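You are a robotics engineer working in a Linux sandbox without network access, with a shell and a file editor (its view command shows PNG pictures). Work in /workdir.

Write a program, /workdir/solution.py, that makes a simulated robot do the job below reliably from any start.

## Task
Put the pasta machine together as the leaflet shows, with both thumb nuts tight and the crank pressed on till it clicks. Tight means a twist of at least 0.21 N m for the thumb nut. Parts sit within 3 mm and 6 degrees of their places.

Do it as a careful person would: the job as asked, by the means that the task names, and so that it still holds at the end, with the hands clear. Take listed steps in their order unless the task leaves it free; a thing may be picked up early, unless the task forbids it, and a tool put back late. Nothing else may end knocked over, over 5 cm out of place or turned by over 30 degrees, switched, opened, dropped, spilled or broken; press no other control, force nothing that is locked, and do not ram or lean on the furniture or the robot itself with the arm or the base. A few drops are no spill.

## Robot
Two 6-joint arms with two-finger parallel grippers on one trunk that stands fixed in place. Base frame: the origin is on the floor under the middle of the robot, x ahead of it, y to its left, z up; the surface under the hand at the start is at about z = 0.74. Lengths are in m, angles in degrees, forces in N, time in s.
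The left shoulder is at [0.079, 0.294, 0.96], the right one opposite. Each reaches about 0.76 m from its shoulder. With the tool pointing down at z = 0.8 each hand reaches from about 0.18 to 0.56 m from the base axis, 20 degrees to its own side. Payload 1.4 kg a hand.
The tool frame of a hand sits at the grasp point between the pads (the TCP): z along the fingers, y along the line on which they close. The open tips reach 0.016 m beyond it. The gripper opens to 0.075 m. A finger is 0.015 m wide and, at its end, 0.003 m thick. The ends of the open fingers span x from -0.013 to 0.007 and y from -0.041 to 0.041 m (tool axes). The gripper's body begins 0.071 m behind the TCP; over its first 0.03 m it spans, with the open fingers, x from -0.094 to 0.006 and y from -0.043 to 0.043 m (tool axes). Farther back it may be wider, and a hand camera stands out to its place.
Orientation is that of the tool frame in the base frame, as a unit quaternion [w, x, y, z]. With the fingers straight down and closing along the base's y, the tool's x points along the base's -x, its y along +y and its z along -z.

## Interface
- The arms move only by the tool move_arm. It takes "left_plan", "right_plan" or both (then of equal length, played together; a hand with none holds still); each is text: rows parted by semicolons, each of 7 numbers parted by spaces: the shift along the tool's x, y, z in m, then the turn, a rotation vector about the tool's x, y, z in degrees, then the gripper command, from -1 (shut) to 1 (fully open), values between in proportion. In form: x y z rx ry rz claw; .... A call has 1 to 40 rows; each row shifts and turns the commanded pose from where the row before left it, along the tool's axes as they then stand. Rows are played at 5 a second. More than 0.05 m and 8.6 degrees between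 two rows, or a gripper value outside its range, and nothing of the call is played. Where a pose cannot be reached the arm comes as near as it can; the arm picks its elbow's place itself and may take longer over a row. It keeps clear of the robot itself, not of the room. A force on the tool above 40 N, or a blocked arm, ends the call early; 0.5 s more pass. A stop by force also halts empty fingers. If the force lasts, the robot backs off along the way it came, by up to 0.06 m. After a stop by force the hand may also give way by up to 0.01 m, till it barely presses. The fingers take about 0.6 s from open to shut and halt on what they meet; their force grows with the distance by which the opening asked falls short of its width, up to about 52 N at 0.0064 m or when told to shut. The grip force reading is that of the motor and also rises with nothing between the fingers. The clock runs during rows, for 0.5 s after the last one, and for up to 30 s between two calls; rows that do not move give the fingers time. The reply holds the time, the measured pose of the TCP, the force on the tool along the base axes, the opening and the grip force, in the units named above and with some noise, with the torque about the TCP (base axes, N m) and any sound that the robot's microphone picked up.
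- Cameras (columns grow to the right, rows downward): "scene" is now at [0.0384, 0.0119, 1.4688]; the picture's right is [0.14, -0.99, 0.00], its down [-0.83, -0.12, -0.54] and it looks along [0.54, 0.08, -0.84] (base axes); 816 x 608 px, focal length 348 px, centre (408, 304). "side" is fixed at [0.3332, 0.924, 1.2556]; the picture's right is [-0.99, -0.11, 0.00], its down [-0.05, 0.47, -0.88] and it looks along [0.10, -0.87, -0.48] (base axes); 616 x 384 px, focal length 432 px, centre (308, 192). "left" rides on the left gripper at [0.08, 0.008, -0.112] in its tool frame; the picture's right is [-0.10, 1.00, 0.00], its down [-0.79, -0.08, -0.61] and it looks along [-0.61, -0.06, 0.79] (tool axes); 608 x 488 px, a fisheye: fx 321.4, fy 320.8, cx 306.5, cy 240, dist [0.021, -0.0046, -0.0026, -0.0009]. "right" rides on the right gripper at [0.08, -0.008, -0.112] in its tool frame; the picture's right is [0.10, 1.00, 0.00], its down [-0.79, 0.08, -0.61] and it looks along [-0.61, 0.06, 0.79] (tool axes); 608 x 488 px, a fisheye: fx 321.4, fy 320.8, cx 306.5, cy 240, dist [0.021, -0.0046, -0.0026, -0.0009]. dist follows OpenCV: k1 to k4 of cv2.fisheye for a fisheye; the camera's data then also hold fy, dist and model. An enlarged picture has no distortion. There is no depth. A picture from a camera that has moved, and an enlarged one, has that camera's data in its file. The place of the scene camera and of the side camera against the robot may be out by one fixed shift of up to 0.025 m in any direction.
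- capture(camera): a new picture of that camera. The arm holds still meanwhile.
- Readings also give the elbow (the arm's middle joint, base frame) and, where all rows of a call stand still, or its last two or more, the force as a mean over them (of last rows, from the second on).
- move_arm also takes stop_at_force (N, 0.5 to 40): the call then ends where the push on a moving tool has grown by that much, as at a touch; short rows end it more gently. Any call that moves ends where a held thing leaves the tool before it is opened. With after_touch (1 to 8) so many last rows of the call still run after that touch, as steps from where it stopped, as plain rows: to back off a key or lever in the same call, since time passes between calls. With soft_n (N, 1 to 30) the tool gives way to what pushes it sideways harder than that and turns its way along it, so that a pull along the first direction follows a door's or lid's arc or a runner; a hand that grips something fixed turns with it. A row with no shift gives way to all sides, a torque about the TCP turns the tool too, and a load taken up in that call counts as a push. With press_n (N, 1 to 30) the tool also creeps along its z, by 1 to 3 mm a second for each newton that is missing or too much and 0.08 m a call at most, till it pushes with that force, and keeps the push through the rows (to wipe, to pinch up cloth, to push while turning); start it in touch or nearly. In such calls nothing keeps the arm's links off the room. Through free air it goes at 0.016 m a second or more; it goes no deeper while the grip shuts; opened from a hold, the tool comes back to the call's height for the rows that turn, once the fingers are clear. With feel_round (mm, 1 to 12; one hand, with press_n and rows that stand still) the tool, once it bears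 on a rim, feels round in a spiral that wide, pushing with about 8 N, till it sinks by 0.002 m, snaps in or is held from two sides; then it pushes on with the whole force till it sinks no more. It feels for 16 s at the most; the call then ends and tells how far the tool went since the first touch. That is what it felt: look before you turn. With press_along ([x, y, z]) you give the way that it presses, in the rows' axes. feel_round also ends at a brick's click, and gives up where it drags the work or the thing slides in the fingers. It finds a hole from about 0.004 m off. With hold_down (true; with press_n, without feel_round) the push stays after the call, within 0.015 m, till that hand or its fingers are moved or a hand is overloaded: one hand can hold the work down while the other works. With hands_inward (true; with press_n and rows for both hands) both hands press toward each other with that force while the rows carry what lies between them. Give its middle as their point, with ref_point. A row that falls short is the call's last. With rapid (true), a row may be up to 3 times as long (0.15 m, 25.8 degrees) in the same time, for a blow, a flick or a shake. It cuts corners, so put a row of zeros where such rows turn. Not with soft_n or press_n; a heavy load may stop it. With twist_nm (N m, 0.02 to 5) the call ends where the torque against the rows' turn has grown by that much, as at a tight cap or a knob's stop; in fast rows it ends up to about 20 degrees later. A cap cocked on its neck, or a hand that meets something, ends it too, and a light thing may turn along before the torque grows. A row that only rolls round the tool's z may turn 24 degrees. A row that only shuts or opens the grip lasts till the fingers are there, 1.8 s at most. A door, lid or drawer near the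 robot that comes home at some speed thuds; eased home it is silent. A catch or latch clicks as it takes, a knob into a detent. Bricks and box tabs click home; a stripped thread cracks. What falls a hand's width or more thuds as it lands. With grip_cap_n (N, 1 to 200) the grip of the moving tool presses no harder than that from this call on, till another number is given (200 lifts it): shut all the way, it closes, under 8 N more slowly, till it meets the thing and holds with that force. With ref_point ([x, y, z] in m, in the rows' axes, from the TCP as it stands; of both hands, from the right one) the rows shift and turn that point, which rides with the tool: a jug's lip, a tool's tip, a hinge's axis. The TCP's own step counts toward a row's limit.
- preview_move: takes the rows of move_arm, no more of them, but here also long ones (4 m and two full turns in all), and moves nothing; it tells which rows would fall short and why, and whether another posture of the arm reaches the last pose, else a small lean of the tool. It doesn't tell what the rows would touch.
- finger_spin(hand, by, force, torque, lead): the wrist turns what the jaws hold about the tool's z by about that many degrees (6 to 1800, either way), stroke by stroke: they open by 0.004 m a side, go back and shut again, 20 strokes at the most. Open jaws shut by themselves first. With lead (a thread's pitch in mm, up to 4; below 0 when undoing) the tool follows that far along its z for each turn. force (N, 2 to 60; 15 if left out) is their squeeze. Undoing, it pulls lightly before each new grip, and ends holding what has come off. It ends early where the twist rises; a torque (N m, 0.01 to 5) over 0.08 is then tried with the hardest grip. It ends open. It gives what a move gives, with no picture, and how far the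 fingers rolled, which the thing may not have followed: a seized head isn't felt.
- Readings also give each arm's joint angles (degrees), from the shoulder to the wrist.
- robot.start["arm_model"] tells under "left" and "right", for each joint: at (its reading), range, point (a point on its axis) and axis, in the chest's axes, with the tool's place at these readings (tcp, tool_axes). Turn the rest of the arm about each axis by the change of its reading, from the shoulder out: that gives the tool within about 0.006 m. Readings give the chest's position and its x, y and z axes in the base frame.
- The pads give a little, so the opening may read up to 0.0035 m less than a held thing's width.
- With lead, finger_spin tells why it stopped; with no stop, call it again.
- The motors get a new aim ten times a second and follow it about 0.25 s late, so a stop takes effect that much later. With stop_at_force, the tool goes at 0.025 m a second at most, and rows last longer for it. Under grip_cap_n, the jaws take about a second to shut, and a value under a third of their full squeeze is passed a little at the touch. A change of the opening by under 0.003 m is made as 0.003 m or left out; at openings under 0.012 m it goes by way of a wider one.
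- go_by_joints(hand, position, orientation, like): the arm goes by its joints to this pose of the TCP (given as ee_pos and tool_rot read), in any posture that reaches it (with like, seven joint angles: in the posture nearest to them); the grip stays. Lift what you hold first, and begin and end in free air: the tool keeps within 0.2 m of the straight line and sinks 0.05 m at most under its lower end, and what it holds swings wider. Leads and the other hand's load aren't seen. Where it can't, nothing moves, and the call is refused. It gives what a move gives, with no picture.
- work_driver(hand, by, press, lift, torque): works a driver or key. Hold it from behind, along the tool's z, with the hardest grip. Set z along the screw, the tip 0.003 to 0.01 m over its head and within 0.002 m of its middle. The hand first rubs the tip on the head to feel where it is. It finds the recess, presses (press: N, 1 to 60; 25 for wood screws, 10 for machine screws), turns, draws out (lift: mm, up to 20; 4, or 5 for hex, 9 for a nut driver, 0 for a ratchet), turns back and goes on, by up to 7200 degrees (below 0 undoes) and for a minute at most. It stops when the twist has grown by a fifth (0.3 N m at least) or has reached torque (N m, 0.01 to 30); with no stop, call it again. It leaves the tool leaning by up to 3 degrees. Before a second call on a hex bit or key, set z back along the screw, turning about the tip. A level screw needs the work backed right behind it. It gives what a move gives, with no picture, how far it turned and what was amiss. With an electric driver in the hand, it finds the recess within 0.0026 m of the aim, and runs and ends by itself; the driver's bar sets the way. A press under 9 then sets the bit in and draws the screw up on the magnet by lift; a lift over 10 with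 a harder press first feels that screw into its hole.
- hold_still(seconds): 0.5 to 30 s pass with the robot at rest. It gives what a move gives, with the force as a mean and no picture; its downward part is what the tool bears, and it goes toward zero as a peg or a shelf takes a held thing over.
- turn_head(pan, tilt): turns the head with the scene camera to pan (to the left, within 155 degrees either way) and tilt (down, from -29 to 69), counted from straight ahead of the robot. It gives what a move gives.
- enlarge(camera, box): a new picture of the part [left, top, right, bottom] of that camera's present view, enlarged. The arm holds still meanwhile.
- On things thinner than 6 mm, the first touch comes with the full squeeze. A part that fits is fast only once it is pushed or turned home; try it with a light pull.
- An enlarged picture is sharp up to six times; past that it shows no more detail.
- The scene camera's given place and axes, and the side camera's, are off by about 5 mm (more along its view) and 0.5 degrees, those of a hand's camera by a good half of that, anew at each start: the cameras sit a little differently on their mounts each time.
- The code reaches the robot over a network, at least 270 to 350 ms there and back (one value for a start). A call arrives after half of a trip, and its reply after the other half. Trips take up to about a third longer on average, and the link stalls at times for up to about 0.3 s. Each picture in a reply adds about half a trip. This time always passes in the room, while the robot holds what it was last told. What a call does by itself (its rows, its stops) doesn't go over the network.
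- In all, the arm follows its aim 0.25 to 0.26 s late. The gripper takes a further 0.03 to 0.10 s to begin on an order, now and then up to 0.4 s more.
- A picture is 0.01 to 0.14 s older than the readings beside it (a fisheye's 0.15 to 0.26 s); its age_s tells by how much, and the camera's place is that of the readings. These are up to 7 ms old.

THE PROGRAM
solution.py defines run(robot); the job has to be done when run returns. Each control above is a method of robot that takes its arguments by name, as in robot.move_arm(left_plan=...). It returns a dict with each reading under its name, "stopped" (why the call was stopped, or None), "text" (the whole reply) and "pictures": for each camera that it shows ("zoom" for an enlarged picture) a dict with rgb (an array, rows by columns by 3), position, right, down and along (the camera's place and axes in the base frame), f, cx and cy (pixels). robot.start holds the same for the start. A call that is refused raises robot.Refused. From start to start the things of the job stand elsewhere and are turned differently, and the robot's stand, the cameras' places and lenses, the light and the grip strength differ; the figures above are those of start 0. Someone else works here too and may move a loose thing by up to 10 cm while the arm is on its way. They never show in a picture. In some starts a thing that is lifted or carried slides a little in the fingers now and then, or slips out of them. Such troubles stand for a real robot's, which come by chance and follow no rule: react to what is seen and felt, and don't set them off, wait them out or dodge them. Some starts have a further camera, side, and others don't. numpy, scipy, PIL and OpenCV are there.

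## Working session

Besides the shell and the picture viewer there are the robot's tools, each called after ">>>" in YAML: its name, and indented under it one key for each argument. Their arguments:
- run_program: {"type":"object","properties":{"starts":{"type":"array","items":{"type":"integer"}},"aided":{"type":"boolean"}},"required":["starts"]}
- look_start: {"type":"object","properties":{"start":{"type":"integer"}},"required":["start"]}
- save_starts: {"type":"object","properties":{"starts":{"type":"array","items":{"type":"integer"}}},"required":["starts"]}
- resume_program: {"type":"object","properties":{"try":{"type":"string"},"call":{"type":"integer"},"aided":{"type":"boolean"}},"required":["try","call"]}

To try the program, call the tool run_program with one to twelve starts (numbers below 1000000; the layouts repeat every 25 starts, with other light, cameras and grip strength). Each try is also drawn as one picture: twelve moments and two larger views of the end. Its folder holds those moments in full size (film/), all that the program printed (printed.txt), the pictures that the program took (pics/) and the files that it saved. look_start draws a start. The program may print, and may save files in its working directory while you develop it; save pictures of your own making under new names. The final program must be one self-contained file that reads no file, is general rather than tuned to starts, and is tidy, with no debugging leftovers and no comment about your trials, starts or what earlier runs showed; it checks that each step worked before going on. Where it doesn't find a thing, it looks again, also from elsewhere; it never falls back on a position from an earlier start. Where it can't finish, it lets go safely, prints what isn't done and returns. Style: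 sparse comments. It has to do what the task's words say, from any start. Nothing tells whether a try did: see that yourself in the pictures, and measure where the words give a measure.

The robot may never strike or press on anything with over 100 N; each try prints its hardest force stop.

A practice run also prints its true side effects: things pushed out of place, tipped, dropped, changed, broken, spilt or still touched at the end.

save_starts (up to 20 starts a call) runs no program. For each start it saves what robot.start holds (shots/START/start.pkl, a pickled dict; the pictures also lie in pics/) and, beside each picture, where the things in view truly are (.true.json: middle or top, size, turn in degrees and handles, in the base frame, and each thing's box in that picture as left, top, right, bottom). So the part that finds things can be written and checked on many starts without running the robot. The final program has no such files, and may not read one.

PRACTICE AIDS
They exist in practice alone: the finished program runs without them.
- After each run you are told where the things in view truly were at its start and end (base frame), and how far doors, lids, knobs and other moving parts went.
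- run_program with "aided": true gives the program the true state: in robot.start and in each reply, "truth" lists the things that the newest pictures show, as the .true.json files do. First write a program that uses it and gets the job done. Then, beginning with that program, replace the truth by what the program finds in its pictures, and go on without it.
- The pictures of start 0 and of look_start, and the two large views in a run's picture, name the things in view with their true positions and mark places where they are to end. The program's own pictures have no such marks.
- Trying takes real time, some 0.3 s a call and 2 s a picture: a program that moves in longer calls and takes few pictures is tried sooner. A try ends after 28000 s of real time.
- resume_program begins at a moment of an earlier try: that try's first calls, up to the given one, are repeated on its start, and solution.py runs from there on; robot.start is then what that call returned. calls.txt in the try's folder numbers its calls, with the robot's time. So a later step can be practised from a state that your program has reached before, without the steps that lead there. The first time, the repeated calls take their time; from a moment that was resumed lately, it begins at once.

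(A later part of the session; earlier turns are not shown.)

```bash
cd /workdir; cat src/65_plan.py src/67_stand.py
```

```text
# ---------------------------------------------------------------- choosing grips

RELAY, STAND_OFF, LIFT = 8.0, 0.06, 0.035


def lean_of(tools):
    return np.degrees(np.arccos(np.clip(-tools[..., 2, 2], -1, 1)))


def reach_costs(arm, tools, away):
    """The cost of tool poses for an arm, which also has to back off from them along the tool and by away."""
    margins = arm.solve(tools)[1]
    for moved in (lambda T: T @ shift(-0.7 * STAND_OFF * Z), lambda T: shift(away) @ T):
        ok = margins > 2
        margins[ok] = np.minimum(margins[ok], arm.solve(moved(tools[ok]))[1])
    return np.where(margins > 2, 4 * (1 - ramp(margins, 2, 16)) ** 2, np.inf)


def room_costs(room, least):
    return np.where(room > least, 2.5 * (1 - ramp(room, least, least + 5 * MM)) ** 2, np.inf)


class Options:
    """Ways to hold a part at one pose: tool poses, each with its grip's number and a cost."""

    def __init__(self, kind, M, turns, askew=False):
        self.grips, variants, extras = GRIPS[kind.name], [], []
        square = M @ turns[:, None] @ self.grips.tools @ shift(0.01 * Z)
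        for tilt, yaw in itertools.product((0, -10, 10), (0, -12, 12, -24, 24)) if askew else [(0, 0)]:
            tools = square @ turn(X, tilt)
            tools[..., :3, :3] = turn(Z, yaw)[:3, :3] @ tools[..., :3, :3]
            variants.append(tools @ shift(-0.01 * Z))
            extras.append((tilt / 7) ** 2 + (yaw / 10) ** 2)
        tools = np.array(variants)
        variant, turned, index = np.indices(tools.shape[:3])
        costs = self.grips.costs[index] + (lean_of(tools) / 40) ** 2 + np.array(extras)[variant]
        keep = lean_of(tools) < 63
        self.tools, self.index, self.costs, self.parts = tools[keep], index[keep], costs[keep], (M @ turns)[turned[keep]]

    @property
    def widths(self):
        return self.grips.widths[self.index]

    def add(self, costs):
        self.costs = self.costs + costs
        return self.only(np.isfinite(self.costs))

    def only(self, keep):
        self.tools, self.index, self.costs, self.parts = (a[keep] for a in (self.tools, self.index, self.costs, self.parts))
        return self

    def over(self, floor, shape):
        """Raises the fingers clear of a floor, and keeps the ways in which both still bite on the part."""
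        points = extremes(self.tools, self.widths + TAKE_GAP)
        heights = points[..., 2] - floor(points)
        rise = np.maximum(2.5 * MM - heights[:, :8].min(1), 0)
        self.tools[:, 2, 3] += rise
        pads = np.array([(0, side, z * MM, 1) for side in SIDES for z in (13.5, 10, 6)])[None].repeat(len(rise), 0)
        pads[..., 1] *= self.widths[:, None] / 2 - 3 * MM
        pads = pads @ (np.linalg.inv(self.parts) @ self.tools).transpose(0, 2, 1)
        bite = shape.distance(pads[..., :3].reshape(-1, 3)).reshape(-1, 2, 3).min(2).max(1) < 0.3 * MM
        costs = (rise / (2.5 * MM)) ** 2 + room_costs(heights[:, 8:].min(1), 6 * MM)
        return self.add(np.where(bite & (rise < 6 * MM), costs, np.inf))

    def moved(self, M):
        other = copy.copy(self)
        other.tools, other.parts = M @ self.tools, M @ self.parts
        return other

    def rate(self, arms, away):
        self.rated = np.array([self.costs + reach_costs(arm, self.tools, away) for arm in arms])
        self.holds = np.full((len(arms), len(self.grips.costs)), np.inf)
        for hold, rated in zip(self.holds, self.rated):
            np.minimum.at(hold, self.index, rated)
        return self

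    def best(self, hold):
        return int(np.argmin(np.where(self.index == hold[1], self.rated[hold[0]], np.inf)))


def table_options(scene, arms, kind, M, without, askew=False):
    """Ways to take a part that lies at M, or to lay it there."""
    options = Options(kind, M, kind.turns, askew).over(scene.floor, kind.shape)
    options.only(np.any([arm.solve(options.tools)[1] > 2 for arm in arms], 0))
    points = scene.points(apply(M, kind.shape.middle), without)
    options.add(room_costs(clearance(options.tools, options.widths, options.widths + TAKE_GAP, points), 1.5 * MM))
    return options.add(scene.shunned(options.tools)).rate(arms, LIFT * Z)


def points_round(bodies, place):
    """Points on bodies that are given in the frame's axes."""
    return gather([(shape, shift(TABLE_Z * Z) @ M) for shape, M in bodies], place + TABLE_Z * Z, 0.075, 0.27) - TABLE_Z * Z


def seat_options(seat, bodies):
    """Ways to hold a part in its seat among the bodies that are there already, all in the frame's axes."""
    options = Options(seat.kind, seat.pose, seat.turns).over(lambda points: 0, seat.kind.shape)
    options.only(np.abs(options.tools[:, 2, 1]) < 0.55)
    if seat.kind.name == "nut":
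        options.add((lean_of(options.tools) / 20) ** 2)
    room = clearance(options.tools, options.widths, options.widths + FREE_GAP, points_round(bodies, seat.pose[:3, 3]))
    return options.add(room_costs(room, 0.5 * MM))


class Pokes:
    """Tool poses, in the frame's axes, at which the shut finger tips push on a point (mm) with some force."""

    def __init__(self, points, force, bodies):
        self.force, way, self.tools = force, unit(force), np.zeros((0, 4, 4))
        turns = np.array([swing(Z, way) @ turn(Z, side) @ turn(Y, lean) @ turn(Z, roll) for lean in range(0, 46, 15)
                          for side in range(0, 360, 30 if lean else 360) for roll in range(0, 360, 30)])
        tips = TIP + np.clip(4 * way @ turns[:, :3, :3], -1, 1) * (6.5 * MM, 3 * MM, 0)
        for point in np.array(points) * MM:
            tools = shift(point) @ turns @ np.array([shift(-tip) for tip in tips])
            around = points_round(bodies, point)
            room = clearance(shift(-8 * MM * way) @ tools, 0, 0, around)
            free = (room > 6 * MM) & (extremes(tools, 0)[..., 2].min(1) > 0.02)
            self.tools = np.vstack([self.tools, tools[free]])

    def costs(self, arm, frames, step=1):
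        """The cost of each tool pose at each pose of the frame; the soft joints must not give too far."""
        tools = frames[:, None] @ self.tools[::step]
        costs = reach_costs(arm, tools, np.zeros(3))
        reached = np.isfinite(costs)
        q = arm.solve(tools[reached])[0]
        give = arm.deflection(q, (frames[:, :3, :3] @ self.force)[np.nonzero(reached)[0]], TIP)
        travel = np.linalg.norm((arm.forward(q + give) - arm.forward(q))[:, :3, 3], axis=1)
        strain = np.maximum(np.abs(give).max(1, initial=0) / 14, travel / 0.095)
        wrists = np.min([STAND[0].distance(M[:, :3, 3]) for M in arm.chain(q)[3:5]], 0)
        costs[reached] += 3 * strain ** 3 + 9 * (arm.margin(q + give) < 1) + room_costs(wrists, 0.06)
        return costs


class Depots:
    """Places to lay a part down on its way, to change the grip or the hand."""

    def __init__(self, scene, arms, part, avoid=()):
        kind, poses, holds, room = part.kind, [], [], scene.bare_room(part, avoid)
        grid = np.stack(np.meshgrid(*map(np.arange, scene.region.min(0), scene.region.max(0), [0.012] * 2)), -1).reshape(-1, 2)
        grid = grid[room(grid) > 0.016]
        for R in kind.attitudes(15):
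            M = lying(kind, R, (0, 0), -kind.lift)
            options = Options(kind, M, kind.turns).over(lambda points: 0, kind.shape).add(unsteady(kind, R))
            rooms = np.minimum(room(grid[:, None] + apply(M, kind.shape.skin(10 * MM))[:, :2]).min(1), 0.03)
            for _ in range(16 if len(options.costs) else 0):
                if rooms.max(initial=0) < 6 * MM:
                    break
                xy = grid[rooms.argmax()]
                place = shift(*xy, scene.floor(xy))
                poses.append(place @ M)
                holds.append(options.moved(place).rate(arms, LIFT * Z).holds + 0.01 / rooms.max())
                rooms[np.linalg.norm(grid - xy, axis=1) < 0.065] = 0
        self.scene, self.arms, self.part, self.checked = scene, arms, part, {}
        for other, M in scene.cradles:
            for N in (M, M @ turn(Z, 180)) if other.shape.girth == kind.shape.girth and not overlaps(
                    kind.shape, M, scene.bodies(part)) else ():
                self.checked[len(poses)] = table_options(scene, arms, kind, N, part)
                holds.append(self.checked[len(poses)].holds)
                poses.append(N)
        self.poses, self.holds = poses, np.reshape(holds, (len(poses), len(arms), len(GRIPS[kind.name].costs)))

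    def check(self, i):
        """Rates a place anew, with regard to the things round it."""
        options = self.checked[i] = table_options(self.scene, self.arms, self.part.kind, self.poses[i], self.part)
        self.holds[i] = np.maximum(self.holds[i], options.holds + unsteady(self.part.kind, self.poses[i]))

    def spread(self, holds):
        """The costs of holds after each further lay-down."""
        stages = [holds]
        for _ in range(3 if self.poses else 0):
            stages.append(((stages[-1] + self.holds).min((1, 2))[:, None, None] + self.holds).min(0) + RELAY)
        return np.array(stages)


def unsteady(kind, R):
    """What a way to lie costs because the part may roll off or topple."""
    if kind.round and angle(R[:3, :3] @ kind.axis, Z) % 179 > 1:
        return 12
    return 1.5 * (kind.name == "block" and R[2, 2] > 0.9)


Leg = namedtuple("Leg", "cost hold depot")


def first_leg(scene, arms, part, start, goal):
    """The cheapest way from the holds at the start to those at the goal: its first hold, and where that ends."""
    direct = start + goal
    if direct.min() < RELAY + 3:
        return Leg(direct.min(), np.unravel_index(direct.argmin(), direct.shape), None)
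    depots = Depots(scene, arms, part)
    while True:
        stages = depots.spread(goal)
        totals = stages + start
        count, *hold = np.unravel_index(totals.argmin(), totals.shape)
        chain, held = [], tuple(hold)
        for stage in stages[:count][::-1] if np.isfinite(totals.min()) else ():
            onward = depots.holds + stage
            chain.append(int(np.argmin(onward.min((1, 2)) + depots.holds[:, held[0], held[1]])))
            held = np.unravel_index(onward[chain[-1]].argmin(), stage.shape)
        unchecked = set(chain) - set(depots.checked)
        if not unchecked:
            return Leg(totals.min(), tuple(hold), depots.checked[chain[0]] if chain else None)
        for i in unchecked:
            depots.check(i)


def leg_aside(scene, arms, part, start, goal, avoid):
    """The cheapest way to lay a part down away from some places, if possible so that it can go on to its goal."""
    depots = Depots(scene, arms, part, avoid)
    while depots.poses:
        onward = np.minimum((depots.holds + depots.spread(goal).min(0)).min((1, 2)), 40)
        totals = depots.holds + start + onward[:, None, None]
        i, *hold = np.unravel_index(totals.argmin(), totals.shape)
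        if i in depots.checked or not np.isfinite(totals.min()):
            return Leg(totals.min(), tuple(hold), depots.checked.get(i))
        depots.check(i)
    return Leg(np.inf, None, None)
# ---------------------------------------------------------------- where the frame should stand

def rated_steps():
    """The leaflet's steps, each seat with the ways to hold its part when all parts before it are in."""
    steps, bodies = leaflet_steps(), [(FRAME, UPRIGHT)]
    for step in steps:
        for seat in step:
            seat.options = seat_options(seat, bodies + [(s.kind.shape, s.pose) for s in step if s is not seat])
        bodies += [(seat.kind.shape, seat.pose) for seat in step]
    return steps


MACHINE = [(FRAME, UPRIGHT), *((seat.kind.shape, seat.pose) for step in leaflet_steps() for seat in step)]
PRESSES = Pokes([(123.6, SLOTS[1], LOW_AXLE)], -32 * X, MACHINE)
BRACES = Pokes([(x, y, 156) for x in PLATES for y in SLOTS], -22 * Z, MACHINE)


def pressing_costs(arms, frames):
    """For each pose of the frame and each arm, the cost of pressing the crank on while the other arm holds it down."""
    presses = np.array([PRESSES.costs(arm, frames, len(PRESSES.tools) // 70).min(1) for arm in arms])
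    braces = np.array([BRACES.costs(arm, frames, len(BRACES.tools) // 40).min(1) for arm in arms])
    return np.minimum(presses, 60) + np.minimum(braces[::-1], 10)


def takings(scene, arms, part):
    return table_options(scene, arms, part.kind, part.pose, part, not part.kind.round)


def standing_costs(scene, arms, seats, poses):
    """How well each pose of the frame suits the seats that are still empty."""
    total, parts = pressing_costs(arms, poses).min(0), scene.loose()
    bare = copy.copy(scene)
    bare.frame = None
    for part in parts:
        local = np.einsum("nji,nj->ni", poses[:, :3, :3], part.middle - poses[:, :3, 3])
        tall = Box((-57, 87), (-78, 85), (-9, 170), RED).distance(local)
        total += 12 * (1 - ramp(tall, 0.04, 0.11)) ** 2
    for seat in seats:
        part, options = next((p for p in parts if p.kind is seat.kind), None), seat.options
        supply = np.full((len(arms), len(options.grips.costs)), RELAY + (15 if seat.kind.round else 3))
        if part:
            parts.remove(part)
            supply = np.minimum(supply, takings(bare, arms, part).holds)
        best = np.full(len(poses), 100.0)
        for arm, offered in zip(arms, supply):
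            costs = options.costs + offered[options.index]
            order = np.argsort(costs)
            unlike = np.unique(np.round(options.tools[order, :3, 0:3:2] * 4).reshape(-1, 6), axis=0, return_index=True)[1]
            few = order[np.sort(unlike)[:36]]
            tools = poses[:, None] @ shift(seat.way * seat.entry) @ options.tools[few]
            best = np.minimum(best, (costs[few] + reach_costs(arm, tools, 0.02 * Z)).min(1))
        total += best
    return total


class Slides:
    """A grid of poses for the frame on the table, and the cheapest way to slide it to each."""

    STEP, TURN, SIZE, HOME = 15 * MM, 15, (27, 17, 24), (20, 8, 0)
    HOLDS = np.array([G for x in PLATES for G, _, _ in grips_at((x, MID_Y, 113), X, 12, (0, -22, 22), {0: 0}, both=True)])

    def __init__(self, scene, arms):
        self.scene, self.arms = scene, arms
        cells = np.indices(self.SIZE).reshape(3, -1).T
        self.poses, n = self.pose_at(cells), len(cells)
        self.home = np.ravel_multi_index(self.HOME, self.SIZE)
        self.obstacles = self.outlines()
        self.room = self.room_at(self.poses)
        free = np.flatnonzero(self.room > min(6 * MM, self.room[self.home] - 2 * MM))
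        tight = 4 * (1 - ramp(self.room, 0, 0.022)) ** 2
        links = []
        for layer, (arm, G) in enumerate(itertools.product(arms, self.HOLDS), 1):
            costs = np.full(n, np.inf)
            costs[free] = reach_costs(arm, self.poses[free] @ G, LIFT * Z) / 8 + tight[free] + lean_of(G) / 300
            held = np.flatnonzero(np.isfinite(costs))
            links += [(held, layer * n + held, np.full(len(held), 2.0)), (layer * n + held, held, np.full(len(held), 0.01))]
            for move in np.vstack([np.eye(3), -np.eye(3)]).astype(int):
                onward = np.ravel_multi_index((cells[held] + move).T, self.SIZE, mode=("clip", "clip", "wrap"))
                ok = np.isfinite(costs[onward]) & (onward != held)
                links.append((layer * n + held[ok], layer * n + onward[ok], (0.06 + costs[onward[ok]]) * (1 + abs(move[2]))))
        sources, targets, costs = map(np.concatenate, zip(*links))
        graph = coo_matrix((costs, (sources, targets)), shape=[(layer + 1) * n] * 2).tocsr()
        costs, self.before = csgraph.dijkstra(graph, indices=self.home, return_predecessors=True)
        self.costs, self.coarse = costs[:n], np.all((cells - self.HOME)[:, :2] % 2 == 0, axis=1)

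    def pose_at(self, cells):
        steps = cells - np.array(self.HOME)
        poses = spin(2, steps[:, 2] * self.TURN) @ pose(self.scene.frame)
        poses[:, :3, 3] = self.scene.frame[:3, 3] + steps[:, :2] * self.STEP @ self.scene.bench[:3, :2].T
        return poses

    def outlines(self):
        scene, bench = self.scene, self.scene.bench
        near = min(apply(inv(bench) @ M, SHAPES["mat"].corners)[:, 0].min() for M in scene.mats) - 0.04
        edge = apply(bench, np.linspace((near, -1, 0), (near, 1, 0), 200))
        things = gather([*scene.fixtures, *(part.body for part in scene.loose())], scene.frame[:3, 3], 0, 0.55, scene.cloth)
        points = np.vstack([edge, things[things[:, 2] < TABLE_Z + 0.17],
                            *(apply(M, SHAPES["mat"].skin(10 * MM)) for M in scene.mats)])[:, :2]
        return points[np.unique(np.round(points / 0.008), axis=0, return_index=True)[1]]

    def room_at(self, poses):
        points = self.obstacles[np.all(np.abs(self.obstacles - poses[:, :2, 3].mean(0)) < 0.42, axis=1)]
        room = []
        for M in np.array_split(np.float32(poses), len(poses) // 200 + 1):
            x, y = (M[:, :2, :2].transpose(0, 2, 1) @ (np.float32(points.T) - M[:, :2, 3:])).transpose(1, 0, 2)
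            room.append(np.maximum(np.abs(x) - FRAME.hi[0], np.abs(y) - FRAME.hi[1]).min(1))
        return np.concatenate(room)

    def best(self, seats):
        cells = np.flatnonzero(np.isfinite(self.costs) & self.coarse)
        costs = standing_costs(self.scene, self.arms, seats, self.poses[cells]) + 0.6 * self.costs[cells]
        costs += 6 * (1 - ramp(self.room[cells], 0, 0.03))
        costs -= 4 * (cells == self.home)
        note("stand", costs[cells == self.home], costs.min(), self.costs[cells[costs.argmin()]], self.poses[cells[costs.argmin()]][:2, 3], heading(self.poses[cells[costs.argmin()]][:3, 0]))  #dev
        return cells[costs.argmin()]

    def legs(self, cell):
        """The way to a cell as pulls, each with an arm, its hold on the frame, and the frame's poses."""
        nodes, n = [cell], len(self.poses)
        while nodes[-1] != self.home:
            nodes.append(self.before[nodes[-1]])
        for layer, group in itertools.groupby(nodes[::-1], lambda node: node // n):
            if layer:
                arm, hold = divmod(layer - 1, len(self.HOLDS))
                yield self.arms[arm], self.HOLDS[hold], self.poses[np.array(list(group)) % n]
```

```bash
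cd /workdir; cat src/70_moves.py src/75_hands.py
```

```text
# ---------------------------------------------------------------- getting about

Load = namedtuple("Load", "part pose width tool_before part_before")


class Mover:
    """Both arms in the scene: free ways, parking, and calibration on the frame."""

    def __init__(self, robot):
        self.link, self.scene = Link(robot), Scene()
        self.arms = [Arm(self.link, "left"), Arm(self.link, "right")]
        self.pan = robot.start["head pan, tilt"][0]

    def rooms(self, arm, path, points):
        """How far the hand and its load keep from things along a path."""
        tools = arm.tool_at(path)
        points = points[np.all(np.abs(points - tools[:, :3, 3].mean(0)) < np.ptp(tools[:, :3, 3], axis=0) + 0.25, axis=1)]
        room = clearance(tools, arm.opening, arm.opening, points)
        lowest = extremes(tools, arm.opening)[..., 2].min(1)
        if arm.load:
            shape, poses = arm.load.part.kind.shape, tools @ arm.load.pose
            for i, M in enumerate(poses):
                near = points[np.linalg.norm(points - apply(M, shape.middle), axis=1) < shape.size / 2 + 0.03]
                room[i] = min(room[i], shape.distance(apply(inv(M), near)).min(initial=1))
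                lowest[i] = min(lowest[i], apply(M, shape.skin(10 * MM))[:, 2].min())
        return np.minimum(room, lowest - MAT_Z)

    def way(self, arm, goal, others=()):
        """A path by joints, raised at either end as far as it takes to pass over things."""
        start, held = arm.q, [arm.load.part] if arm.load else []
        points = np.vstack([self.scene.points(arm.base, *held, near=0, far=1.2), gather(others, arm.base, 0, 1.2)])
        ends = self.rooms(arm, np.array([start, goal]), points)
        places = arm.tool_at(np.array([start, goal]))[:, :3, 3]
        wanted, best = 0.022 if arm.calibrated else 0.028, (-np.inf, None)
        for rises in sorted(itertools.product((0, 4, 9, 15, 23, 33), repeat=2), key=lambda r: sum(r) + max(r) / 9):
            knots = [start, *(np.clip(q + rise * np.array([0, -1, 0, 1, 0, 0]), arm.low + 3, arm.high - 3) if rise else q
                              for q, rise in zip((start, goal), rises)), goal]
            path = np.vstack([np.linspace(a, b, int(np.abs((b - a) * [3, 3, 2, 1.2, 1, 1]).max() / 6) + 2)[1:]
                              for a, b in zip(knots, knots[1:])])
            offs = np.linalg.norm(arm.tool_at(path)[:, None, :3, 3] - places, axis=2)
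            spare = (self.rooms(arm, path, points) - np.minimum(wanted, (ends - 2 * MM + 0.15 * offs).min(1))).min()
            if spare > best[0]:
                best = (spare, [knots[i] for i in (1, 2, 3) if i == 3 or rises[i - 1]])
            if spare > 0:
                break
        if best[0] < -0.012:
            raise Trouble(f"no free way for the {arm.name} arm")
        return best[1]

    def travel(self, arm, goal, within=6 * MM):
        for other in self.arms:
            if other is not arm:
                self.park(other)
        arm.run(self.way(arm, goal), within)

    def park(self, arm, bearing=95, fold=(0, 12, 76)):
        goal = np.clip([self.pan + (bearing if arm.name == "left" else -bearing), *fold, 0, 0], arm.low + 6, arm.high - 6)
        if np.abs(goal - arm.q).max() > 8:
            arm.run(self.way(arm, goal), 0.03)

    def overview(self, take):
        """A picture from the head, and the arms in it; an arm that hides the mats is moved and painted out."""
        for arm in self.arms:
            self.park(arm)
        picture, shown = take(), []
        view = View(picture)
        centre = np.mean(self.scene.mats, 0)[:3, 3] if self.scene.mats else view.on_plane(view.centre, MAT_Z)[0]
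        grid = np.stack(np.meshgrid(np.linspace(-0.17, 0.17, 12), np.linspace(-0.46, 0.46, 30), [0]), -1).reshape(-1, 3)
        eye = view.pose[:3, 3]
        rays = unit(centre + apply(turn(Z, self.pan), grid) - eye)
        for arm in self.arms:
            if np.mean(trace(arm.bodies(), eye, rays)[3] >= 0) < 0.08:
                shown += arm.bodies()
                continue
            hidden = covered(view, arm.bodies()) > 0
            self.park(arm, -60, (27, -25, 72))
            second = take()["rgb"]
            hidden &= covered(view, arm.bodies()) == 0
            gain = np.median(((picture["rgb"][::8, ::8] + 1.0) / (second[::8, ::8] + 1.0)).reshape(-1, 3), 0)
            picture = {**picture, "rgb": np.where(hidden[..., None], np.uint8(np.clip(second * gain, 0, 255)), picture["rgb"])}
        return picture, shown

    def survey(self):
        if self.scene.frame is None:
            self.find_bench()
        corners = np.c_[np.tile(self.scene.region, (2, 1)), np.repeat([TABLE_Z, TABLE_Z + 0.1], 4)]
        picture, arms = self.overview(lambda: stitch(self.link, corners))
        self.scene.read(View(picture, self.scene.white), arms)

    def locate_frame(self):
        scene = self.scene
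        for arm in self.arms:
            self.park(arm)
        view = View(self.link.picture("scene"), scene.white).placed(scene.eye)
        pixels = view.pixels(padded(FRAME, scene.frame, 0.06))
        box = np.clip([*pixels.min(0), *pixels.max(0)], 0, np.tile(view.image.shape[1::-1], 2))
        view = View(self.link.picture("scene", box), scene.white).placed(scene.eye)
        scene.sight_frame(view)
        show("located", view, [(FRAME, scene.frame)], [], scene.frame[:2, 3] / MM, heading(scene.frame[:3, 0]))  #dev

    def find_bench(self):
        first, tilt = self.link.reading["head pan, tilt"]
        for pan in (0, 0, -20, 20, -45, 45):
            if pan:
                self.link.call("turn_head", pan=first + pan, tilt=tilt)
            self.pan, self.scene = first + pan, Scene()
            if self.scene.find_bench(self.overview(lambda: self.link.picture("scene"))[0]):
                self.pan = heading(self.scene.bench[:3, 0])
                return
        raise Trouble("the frame and the mats were not found")

    def views(self, arm, middle, count):
        """Postures, as unlike each other as may be, from which the hand's camera sees a point."""
        random, n = np.random.default_rng(len(self.scene.failures)), 6000
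        toward = unit(np.c_[random.uniform(-1.3, 1.3, (n, 2)), -np.ones(n)])
        distances = random.uniform(0.23, 0.42, n)
        right = unit(np.cross(random.normal(size=(n, 3)), toward))
        cameras = np.tile(np.eye(4), (n, 1, 1))
        cameras[:, :3] = np.stack([right, np.cross(toward, right), toward, middle - toward * distances[:, None]], -1)
        tools = cameras @ spin(0, random.uniform(-28, -12, n)) @ spin(1, random.uniform(-15, 15, n)) @ inv(arm.mount)
        q, margins = arm.solve(tools)
        good = (margins > 12) & (extremes(tools, FULL_GAP)[..., 2].min(1) > TABLE_Z + 0.21) & (lean_of(tools) < 60)
        good &= trace(self.scene.bodies() if count == 1 else [], middle, -toward)[3] < 0
        good[good] = clearance(tools[good], FULL_GAP, FULL_GAP, gather(self.scene.fixtures, middle, 0, 0.6)) > 0.025
        q, chosen = q[good], []
        near = np.exp(-8 * distances[good])
        for _ in range(count if len(q) >= count else 0):
            apart = [np.linalg.norm((q - other) * [2, 1.5, 1.5, 1, 1.3, 0.6], axis=1) for other in chosen]
            chosen.append(q[np.argmax(near * (np.min(apart, 0) if apart else 1 / (9 + lean_of(tools[good]))))])
        return chosen[:1] + sorted(chosen[1:], key=lambda q: q[5])

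    def hunt(self, kind):
        """Looks for a part with the hands' cameras, first where the head's view is blocked."""
        scene, eye, spots = self.scene, self.scene.eye[:3, 3], []
        corner, across, along = scene.region[0], scene.region[1] - scene.region[0], scene.region[3] - scene.region[0]
        for u, v in itertools.product(*(np.linspace(0.07, norm(side) - 0.07, int(norm(side) / 0.17) + 1) for side in (across, along))):
            spot = np.r_[corner + u * unit(across) + v * unit(along), MAT_Z + 0.01]
            ring = np.c_[circle(spot, 0.06), np.full(24, spot[2])]
            hidden = np.mean(trace(scene.bodies(), eye, unit(ring - eye))[3] >= 0)
            spots.append((norm(spot[:2] - scene.region.mean(0)) / 2 - hidden - (scene.floor(spot) > TABLE_Z) / 2, spot))
        scene.phantoms = []
        for _, spot in sorted(spots, key=lambda entry: entry[0]):
            arms = sorted(self.arms, key=lambda arm: norm(arm.base - spot))
            for arm, q in itertools.islice(((arm, q) for arm in arms for q in self.views(arm, spot, 1)), 1):
                arm.claw = 1.0
                self.travel(arm, q, 0.02)
                view, hand = arm.look(spot + 0.12 * CUBE * (1, 1, 0.2))
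                found = scene.collect(view, kind, 1, circle(spot, 0.14), [hand], 0.33)
                show("hunt", view, [part.body for part in found], [hand], kind.name, spot, [part.merit for part in found])  #dev
                if found:
                    return
        raise Trouble(f"no {kind.name} was found")

    def sight(self, arm, view, hand, reach):
        """The frame's pose as a picture from the hand shows it."""
        scene = self.scene
        others = [hand, *(part.body for part in scene.parts if norm(part.middle - scene.frame[:3, 3]) < 0.3)]
        spread = np.repeat([reach / MM, reach / MM / 5], 3)
        found = refine(view, FRAME, scene.frame, spread, others, reach, max(reach / 9, 1.5 * MM))
        return fit(view, FRAME, found.pose, spread, others, MM, anchor=scene.frame) if reach > 0.012 else found

    def calibrate(self, arm):
        scene, sights, arm.errors = self.scene, [], np.zeros(15)
        for q in self.views(arm, apply(scene.frame, FRAME.middle), 8):
            self.travel(arm, q, 0.02)
            self.link.call("hold_still", seconds=0.5)
            if not sights:
                self.balance(arm)
            view, hand = arm.look(apply(scene.frame, FRAME.corners))
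            found = self.sight(arm, view, hand, 0.045 if len(sights) < 4 else 0.015)
            show("cal", view, [(FRAME, found.pose)], [hand], found.support, gap(found.pose, scene.frame))  #dev
            if found.support > 0.4:
                sights.append((arm.q, inv(view.pose) @ found.pose))
                misses = arm.calibrate(sights, FRAME, scene.frame)
        arm.calibrated = len(sights) >= 5 and np.median(np.linalg.norm(misses, axis=1)) < 4
        note("calibrated", arm.name, len(sights), arm.errors[:3] / MM, arm.errors[3:9], arm.errors[9:] / MM, sights and np.linalg.norm(misses, axis=1))  #dev
        if not arm.calibrated:
            scene.failures.append(arm.pose)
            raise Trouble(f"the {arm.name} hand's camera does not agree with the head's")

    def balance(self, arm):
        """Takes the colour of the mats as the hand's camera shows it."""
        view, hand = arm.look()
        grid = np.stack(np.meshgrid(np.linspace(-0.14, 0.14, 24), np.linspace(-0.1, 0.1, 18), [9 * MM]), -1).reshape(-1, 3)
        points, eye = np.vstack([apply(M, grid) for M in self.scene.mats]), view.pose[:3, 3]
        seen = view.shows(view.pixels(points)) & (trace([hand, *self.scene.bodies()], eye, unit(points - eye))[3] < 0)
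        arm.white = np.median(view.colours(view.pixels(points[seen])), 0) if seen.sum() > 60 else self.scene.white
        note("white", arm.white, self.scene.white, seen.sum())  #dev
# ---------------------------------------------------------------- taking, laying down, and sliding the frame

def merit_of(view, shape, found, others):
    return found.support * (0.2 + 0.8 * agreement(view, shape, found.pose, others))


def padded(shape, M, margin):
    return apply(M, shape.corners + margin * np.sign(shape.corners - shape.middle))


class Handler(Mover):
    def backed(self, arm, T, direction, distance):
        """A tool pose moved along a direction, as far as the arm reaches up to a distance."""
        poses = np.array([shift(direction * d) @ T for d in np.linspace(distance, 0, 7)])
        return poses[np.argmax(arm.solve(poses)[1] > 2)]

    def neighbours(self, part, radius=0.16):
        return [(shape, M) for shape, M in self.scene.bodies(part)
                if shape.bound.distance(apply(inv(M), [part.middle]))[0] < radius]

    def spot(self, arm, part):
        """Looks at a loose part from the hand, corrects its pose, and tells whether it was there."""
        kind, shape, scene = part.kind, part.kind.shape, self.scene
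        view, hand = arm.look(padded(shape, part.pose, 0.012))
        others = [hand, *self.neighbours(part)]
        found = refine(view, shape, part.pose, (12, 12, 2, 6, 6, 8), others, 0.018, enough=0.55)
        merit, M = merit_of(view, shape, found, others), found.pose
        if merit < 0.6:
            rival, N = identify(view, kind, view.pixels(apply(M, shape.middle))[0], scene.floor, others)
            merit, M = (rival, N) if rival > merit + 0.05 else (merit, M)
        show("spot", view, [(shape, M)], others, kind.name, merit, found.support, (apply(M, shape.middle) - part.middle) / MM, gap(kind.nearest(M, part.pose), part.pose)[1])  #dev
        if merit < 0.22:
            return False
        part.pose, part.merit = scene.settled(kind, kind.nearest(M, part.pose), view.pose[:3, 3]), merit
        return True

    def take(self, arm, part, grip, T):
        """Looks at a part, takes it by the grip of this number near the tool pose T, and lifts it."""
        width = GRIPS[part.kind.name].widths[grip]
        arm.claw = 1.0
        self.travel(arm, arm.joints(self.backed(arm, T, -T[:3, 2], STAND_OFF)), 4 * MM)
        if not self.spot(arm, part):
            self.scene.phantoms.append((part.kind, part.middle))
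            raise Trouble(f"the {part.kind.name} is not where it was seen")
        options = takings(self.scene, [arm], part)
        apart = np.linalg.norm((options.tools - T)[:, :3, :3], axis=(1, 2))
        costs = np.where((options.index == grip) & (apart < 0.6), options.rated[0] + 4 * apart, np.inf)
        if not np.isfinite(costs.min(initial=np.inf)) or gap(options.tools[costs.argmin()], T)[0] > 0.02:
            raise Trouble(f"the {part.kind.name} lies otherwise than planned for")
        T, like = options.tools[costs.argmin()], options.parts[costs.argmin()]
        openings = np.minimum(width + TAKE_GAP + np.arange(0, 15, 2) * MM, FULL_GAP)
        tools, skin = np.array([T] * len(openings)), apply(part.pose, part.kind.shape.skin(2 * MM))
        rooms = [clearance(tools, openings, openings, points) for points in (skin, self.scene.points(part.middle, part))]
        arm.set_opening(openings[np.argmax(np.minimum(np.min(rooms, 0), 6 * MM))])
        arm.go(T @ shift(-0.022 * Z), 1.5 * MM)
        arm.go(T, 1.2 * MM, 0.008)
        note("at grip", untwist(inv(T) @ arm.pose)[:3] / MM, arm.sag)  #dev
        arm.grip(0)
        note("gripped", arm.opening / MM, width / MM, untwist(inv(T) @ arm.pose)[:3] / MM)  #dev
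        if not -5 * MM < arm.opening - width < 2.5 * MM:
            self.let_go(arm, width + TAKE_GAP)
            raise Trouble(f"the {part.kind.name} was not gripped")
        part.pose = like
        held = inv(arm.pose) @ like
        planned = inv(GRIPS[part.kind.name].tools[grip])
        arm.load = Load(part, self.squared(held, planned), arm.opening, arm.pose, like)
        arm.go(self.backed(arm, arm.pose, Z, LIFT), 4 * MM, 0.012)
        note("lifted", arm.opening / MM, arm.sag, arm.value("ft_force"))  #dev
        self.check_load(arm)

    @staticmethod
    def squared(held, planned):
        """A part's pose in the hand, once the fingers have turned and centred it."""
        M = swing(held[:3, :3] @ planned[1, :3], Y) @ held
        return shift(-apply(M, inv(planned)[:3, 3])[1] * Y) @ M

    def check_load(self, arm):
        part = arm.load.part
        if arm.opening < arm.load.width - 3.5 * MM:
            arm.load = None
            self.scene.parts.remove(part)
            raise Trouble(f"the {part.kind.name} has slipped out of the hand")
        part.pose = arm.pose @ arm.load.pose

    def study_load(self, arm, view=None, bodies=()):
        """Measures how the part sits in the hand."""
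        self.check_load(arm)
        part, held = arm.load[:2]
        shape = part.kind.shape
        view = view or arm.look(padded(shape, arm.pose @ held, 5 * MM))[0]
        view = view.placed(inv(arm.pose) @ view.pose)
        others = [(hand_shape(arm.opening), UPRIGHT), *((other, inv(arm.pose) @ M) for other, M in bodies)]
        found = refine(view, shape, held, (3, 1, 3, 2, 6, 2), others, 6 * MM, MM, enough=0.55)
        show("held", view, [(shape, found.pose)], others, part.kind.name, found.support, (apply(found.pose, shape.middle) - apply(held, shape.middle)) / MM, np.degrees(logm(part.kind.nearest(found.pose, held) @ inv(held))))  #dev
        if found.support > 0.25:
            arm.load = arm.load._replace(pose=part.kind.nearest(found.pose, held))
        self.check_load(arm)
        return found

    def let_go(self, arm, opening, back=0.045):
        """Eases the arm, opens the hand and draws it back."""
        if arm.load:
            arm.load.part.pose = arm.pose @ arm.load.pose
        arm.load = None
        arm.grip(opening)
        T = arm.pose
        arm.go(self.backed(arm, T, -T[:3, 2], back), 8 * MM, 0.012)

    def lay(self, arm, M):
        """Lays the held part down at the pose M."""
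        part = arm.load.part
        T = M @ inv(arm.load.pose)
        self.travel(arm, arm.joints(self.backed(arm, T, Z, LIFT)))
        self.study_load(arm)
        T = M @ inv(arm.load.pose)
        arm.go(shift(5 * MM * Z) @ T, 1.5 * MM, 0.012)
        arm.touch(T, -Z, 4 * MM)
        note("laid", untwist(inv(T) @ arm.pose)[:3] / MM, (arm.pose - T)[:3, 3] / MM)  #dev
        self.let_go(arm, arm.load.width + TAKE_GAP, STAND_OFF)
        part.pose = M

    def put_back(self, arm):
        """Lays the held part down where it was taken from."""
        self.check_load(arm)
        load = arm.load
        M, skin = load.tool_before @ load.pose, load.part.kind.shape.skin()
        self.lay(arm, shift(Z * (apply(load.part_before, skin)[:, 2].min() - apply(M, skin)[:, 2].min())) @ M)

    def check_frame(self, arm, reach=0.02):
        """Corrects the frame's pose by a picture from the hand."""
        view, hand = arm.look(padded(FRAME, self.scene.frame, 0))
        found = self.sight(arm, view, hand, reach)
        show("frame", view, [(FRAME, found.pose)], [hand], found.support, gap(found.pose, self.scene.frame))  #dev
        if found.support < 0.3:
            raise Trouble("the frame is not where it was")
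        self.scene.set_frame(found.pose)

    def pull(self, arm, hold, poses):
        """Grips a side plate and slides the frame through some poses."""
        scene = self.scene
        arm.claw = 1.0
        T = scene.frame @ hold
        self.travel(arm, arm.joints(self.backed(arm, T, Z, 0.085)))
        self.check_frame(arm)
        T = scene.frame @ hold
        arm.set_opening(0.034)
        arm.go(shift(0.04 * Z) @ T, 3 * MM)
        arm.go(T, 2 * MM)
        arm.grip(0)
        try:
            if not 7 * MM < arm.opening < 15 * MM:
                raise Trouble("the frame was not gripped")
            self.drag(arm, poses, np.array([-np.sign(hold[0, 3]) * FRAME.hi[0], 0, 0]))
        finally:
            arm.follow([arm.q] * 2)
            arm.grip(0.034)
            arm.go(self.backed(arm, arm.pose, Z, 0.07), 8 * MM)
        self.locate_frame()

    def drag(self, arm, poses, heel):
        """Takes most of the weight off the gripped side, so that the frame slides on its far edge, the heel."""
        scene, held = self.scene, inv(arm.pose) @ self.scene.frame
        poses = [blend(poses[max(i - 1, 0)], poses[i + 1], 0.5) for i in range(1, len(poses) - 1)] + [poses[-1]]
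        lift, pull, done = 11.0, 5.0, 0
        for _ in range(2 * len(poses) + 6):
            chunk, before = np.array(poses[done:done + 3]), scene.frame
            moves = np.diff([apply(M, heel) for M in (before, *chunk)], axis=0)
            forces = [[(lift * Z, np.zeros(3)), (pull * move / max(norm(move), 0.01), apply(held, heel))] for move in moves]
            stopped = arm.follow(arm.joints(chunk @ inv(held)), forces)
            yaw = turn(Z, heading(arm.pose[:3, 1]) - heading(inv(held)[:3, 1]))
            scene.set_frame(shift(arm.pose[:3, 3]) @ yaw @ shift(-inv(held)[:3, 3]))
            rise = arm.pose[2, 3] - TABLE_Z - inv(held)[2, 3]
            lag = (apply(chunk[-1], heel) - apply(scene.frame, heel)) @ unit(moves[-1])
            distance, degrees = gap(scene.frame, chunk[-1])
            note("pulled", done, len(poses), distance / MM, degrees, rise / MM, lag / MM, lift, pull, arm.opening / MM, arm.value("ft_force"), stopped)  #dev
            if stopped or distance > 0.07:
                break
            lift = np.clip(lift + np.clip((3 * MM - rise) * 300, -2, 1), 5, 14)
            pull = np.clip(pull + 100 * lag, 2, 9)
            if done + 3 >= len(poses) and distance < 0.012 and degrees < 5:
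                return
            done = min(done + (3 if distance < 0.025 and degrees < 15 else 2 if distance < 0.04 else 0), len(poses) - 1)
        if gap(scene.frame, poses[-1])[0] > 0.02:
            raise Trouble("the frame sticks")
```

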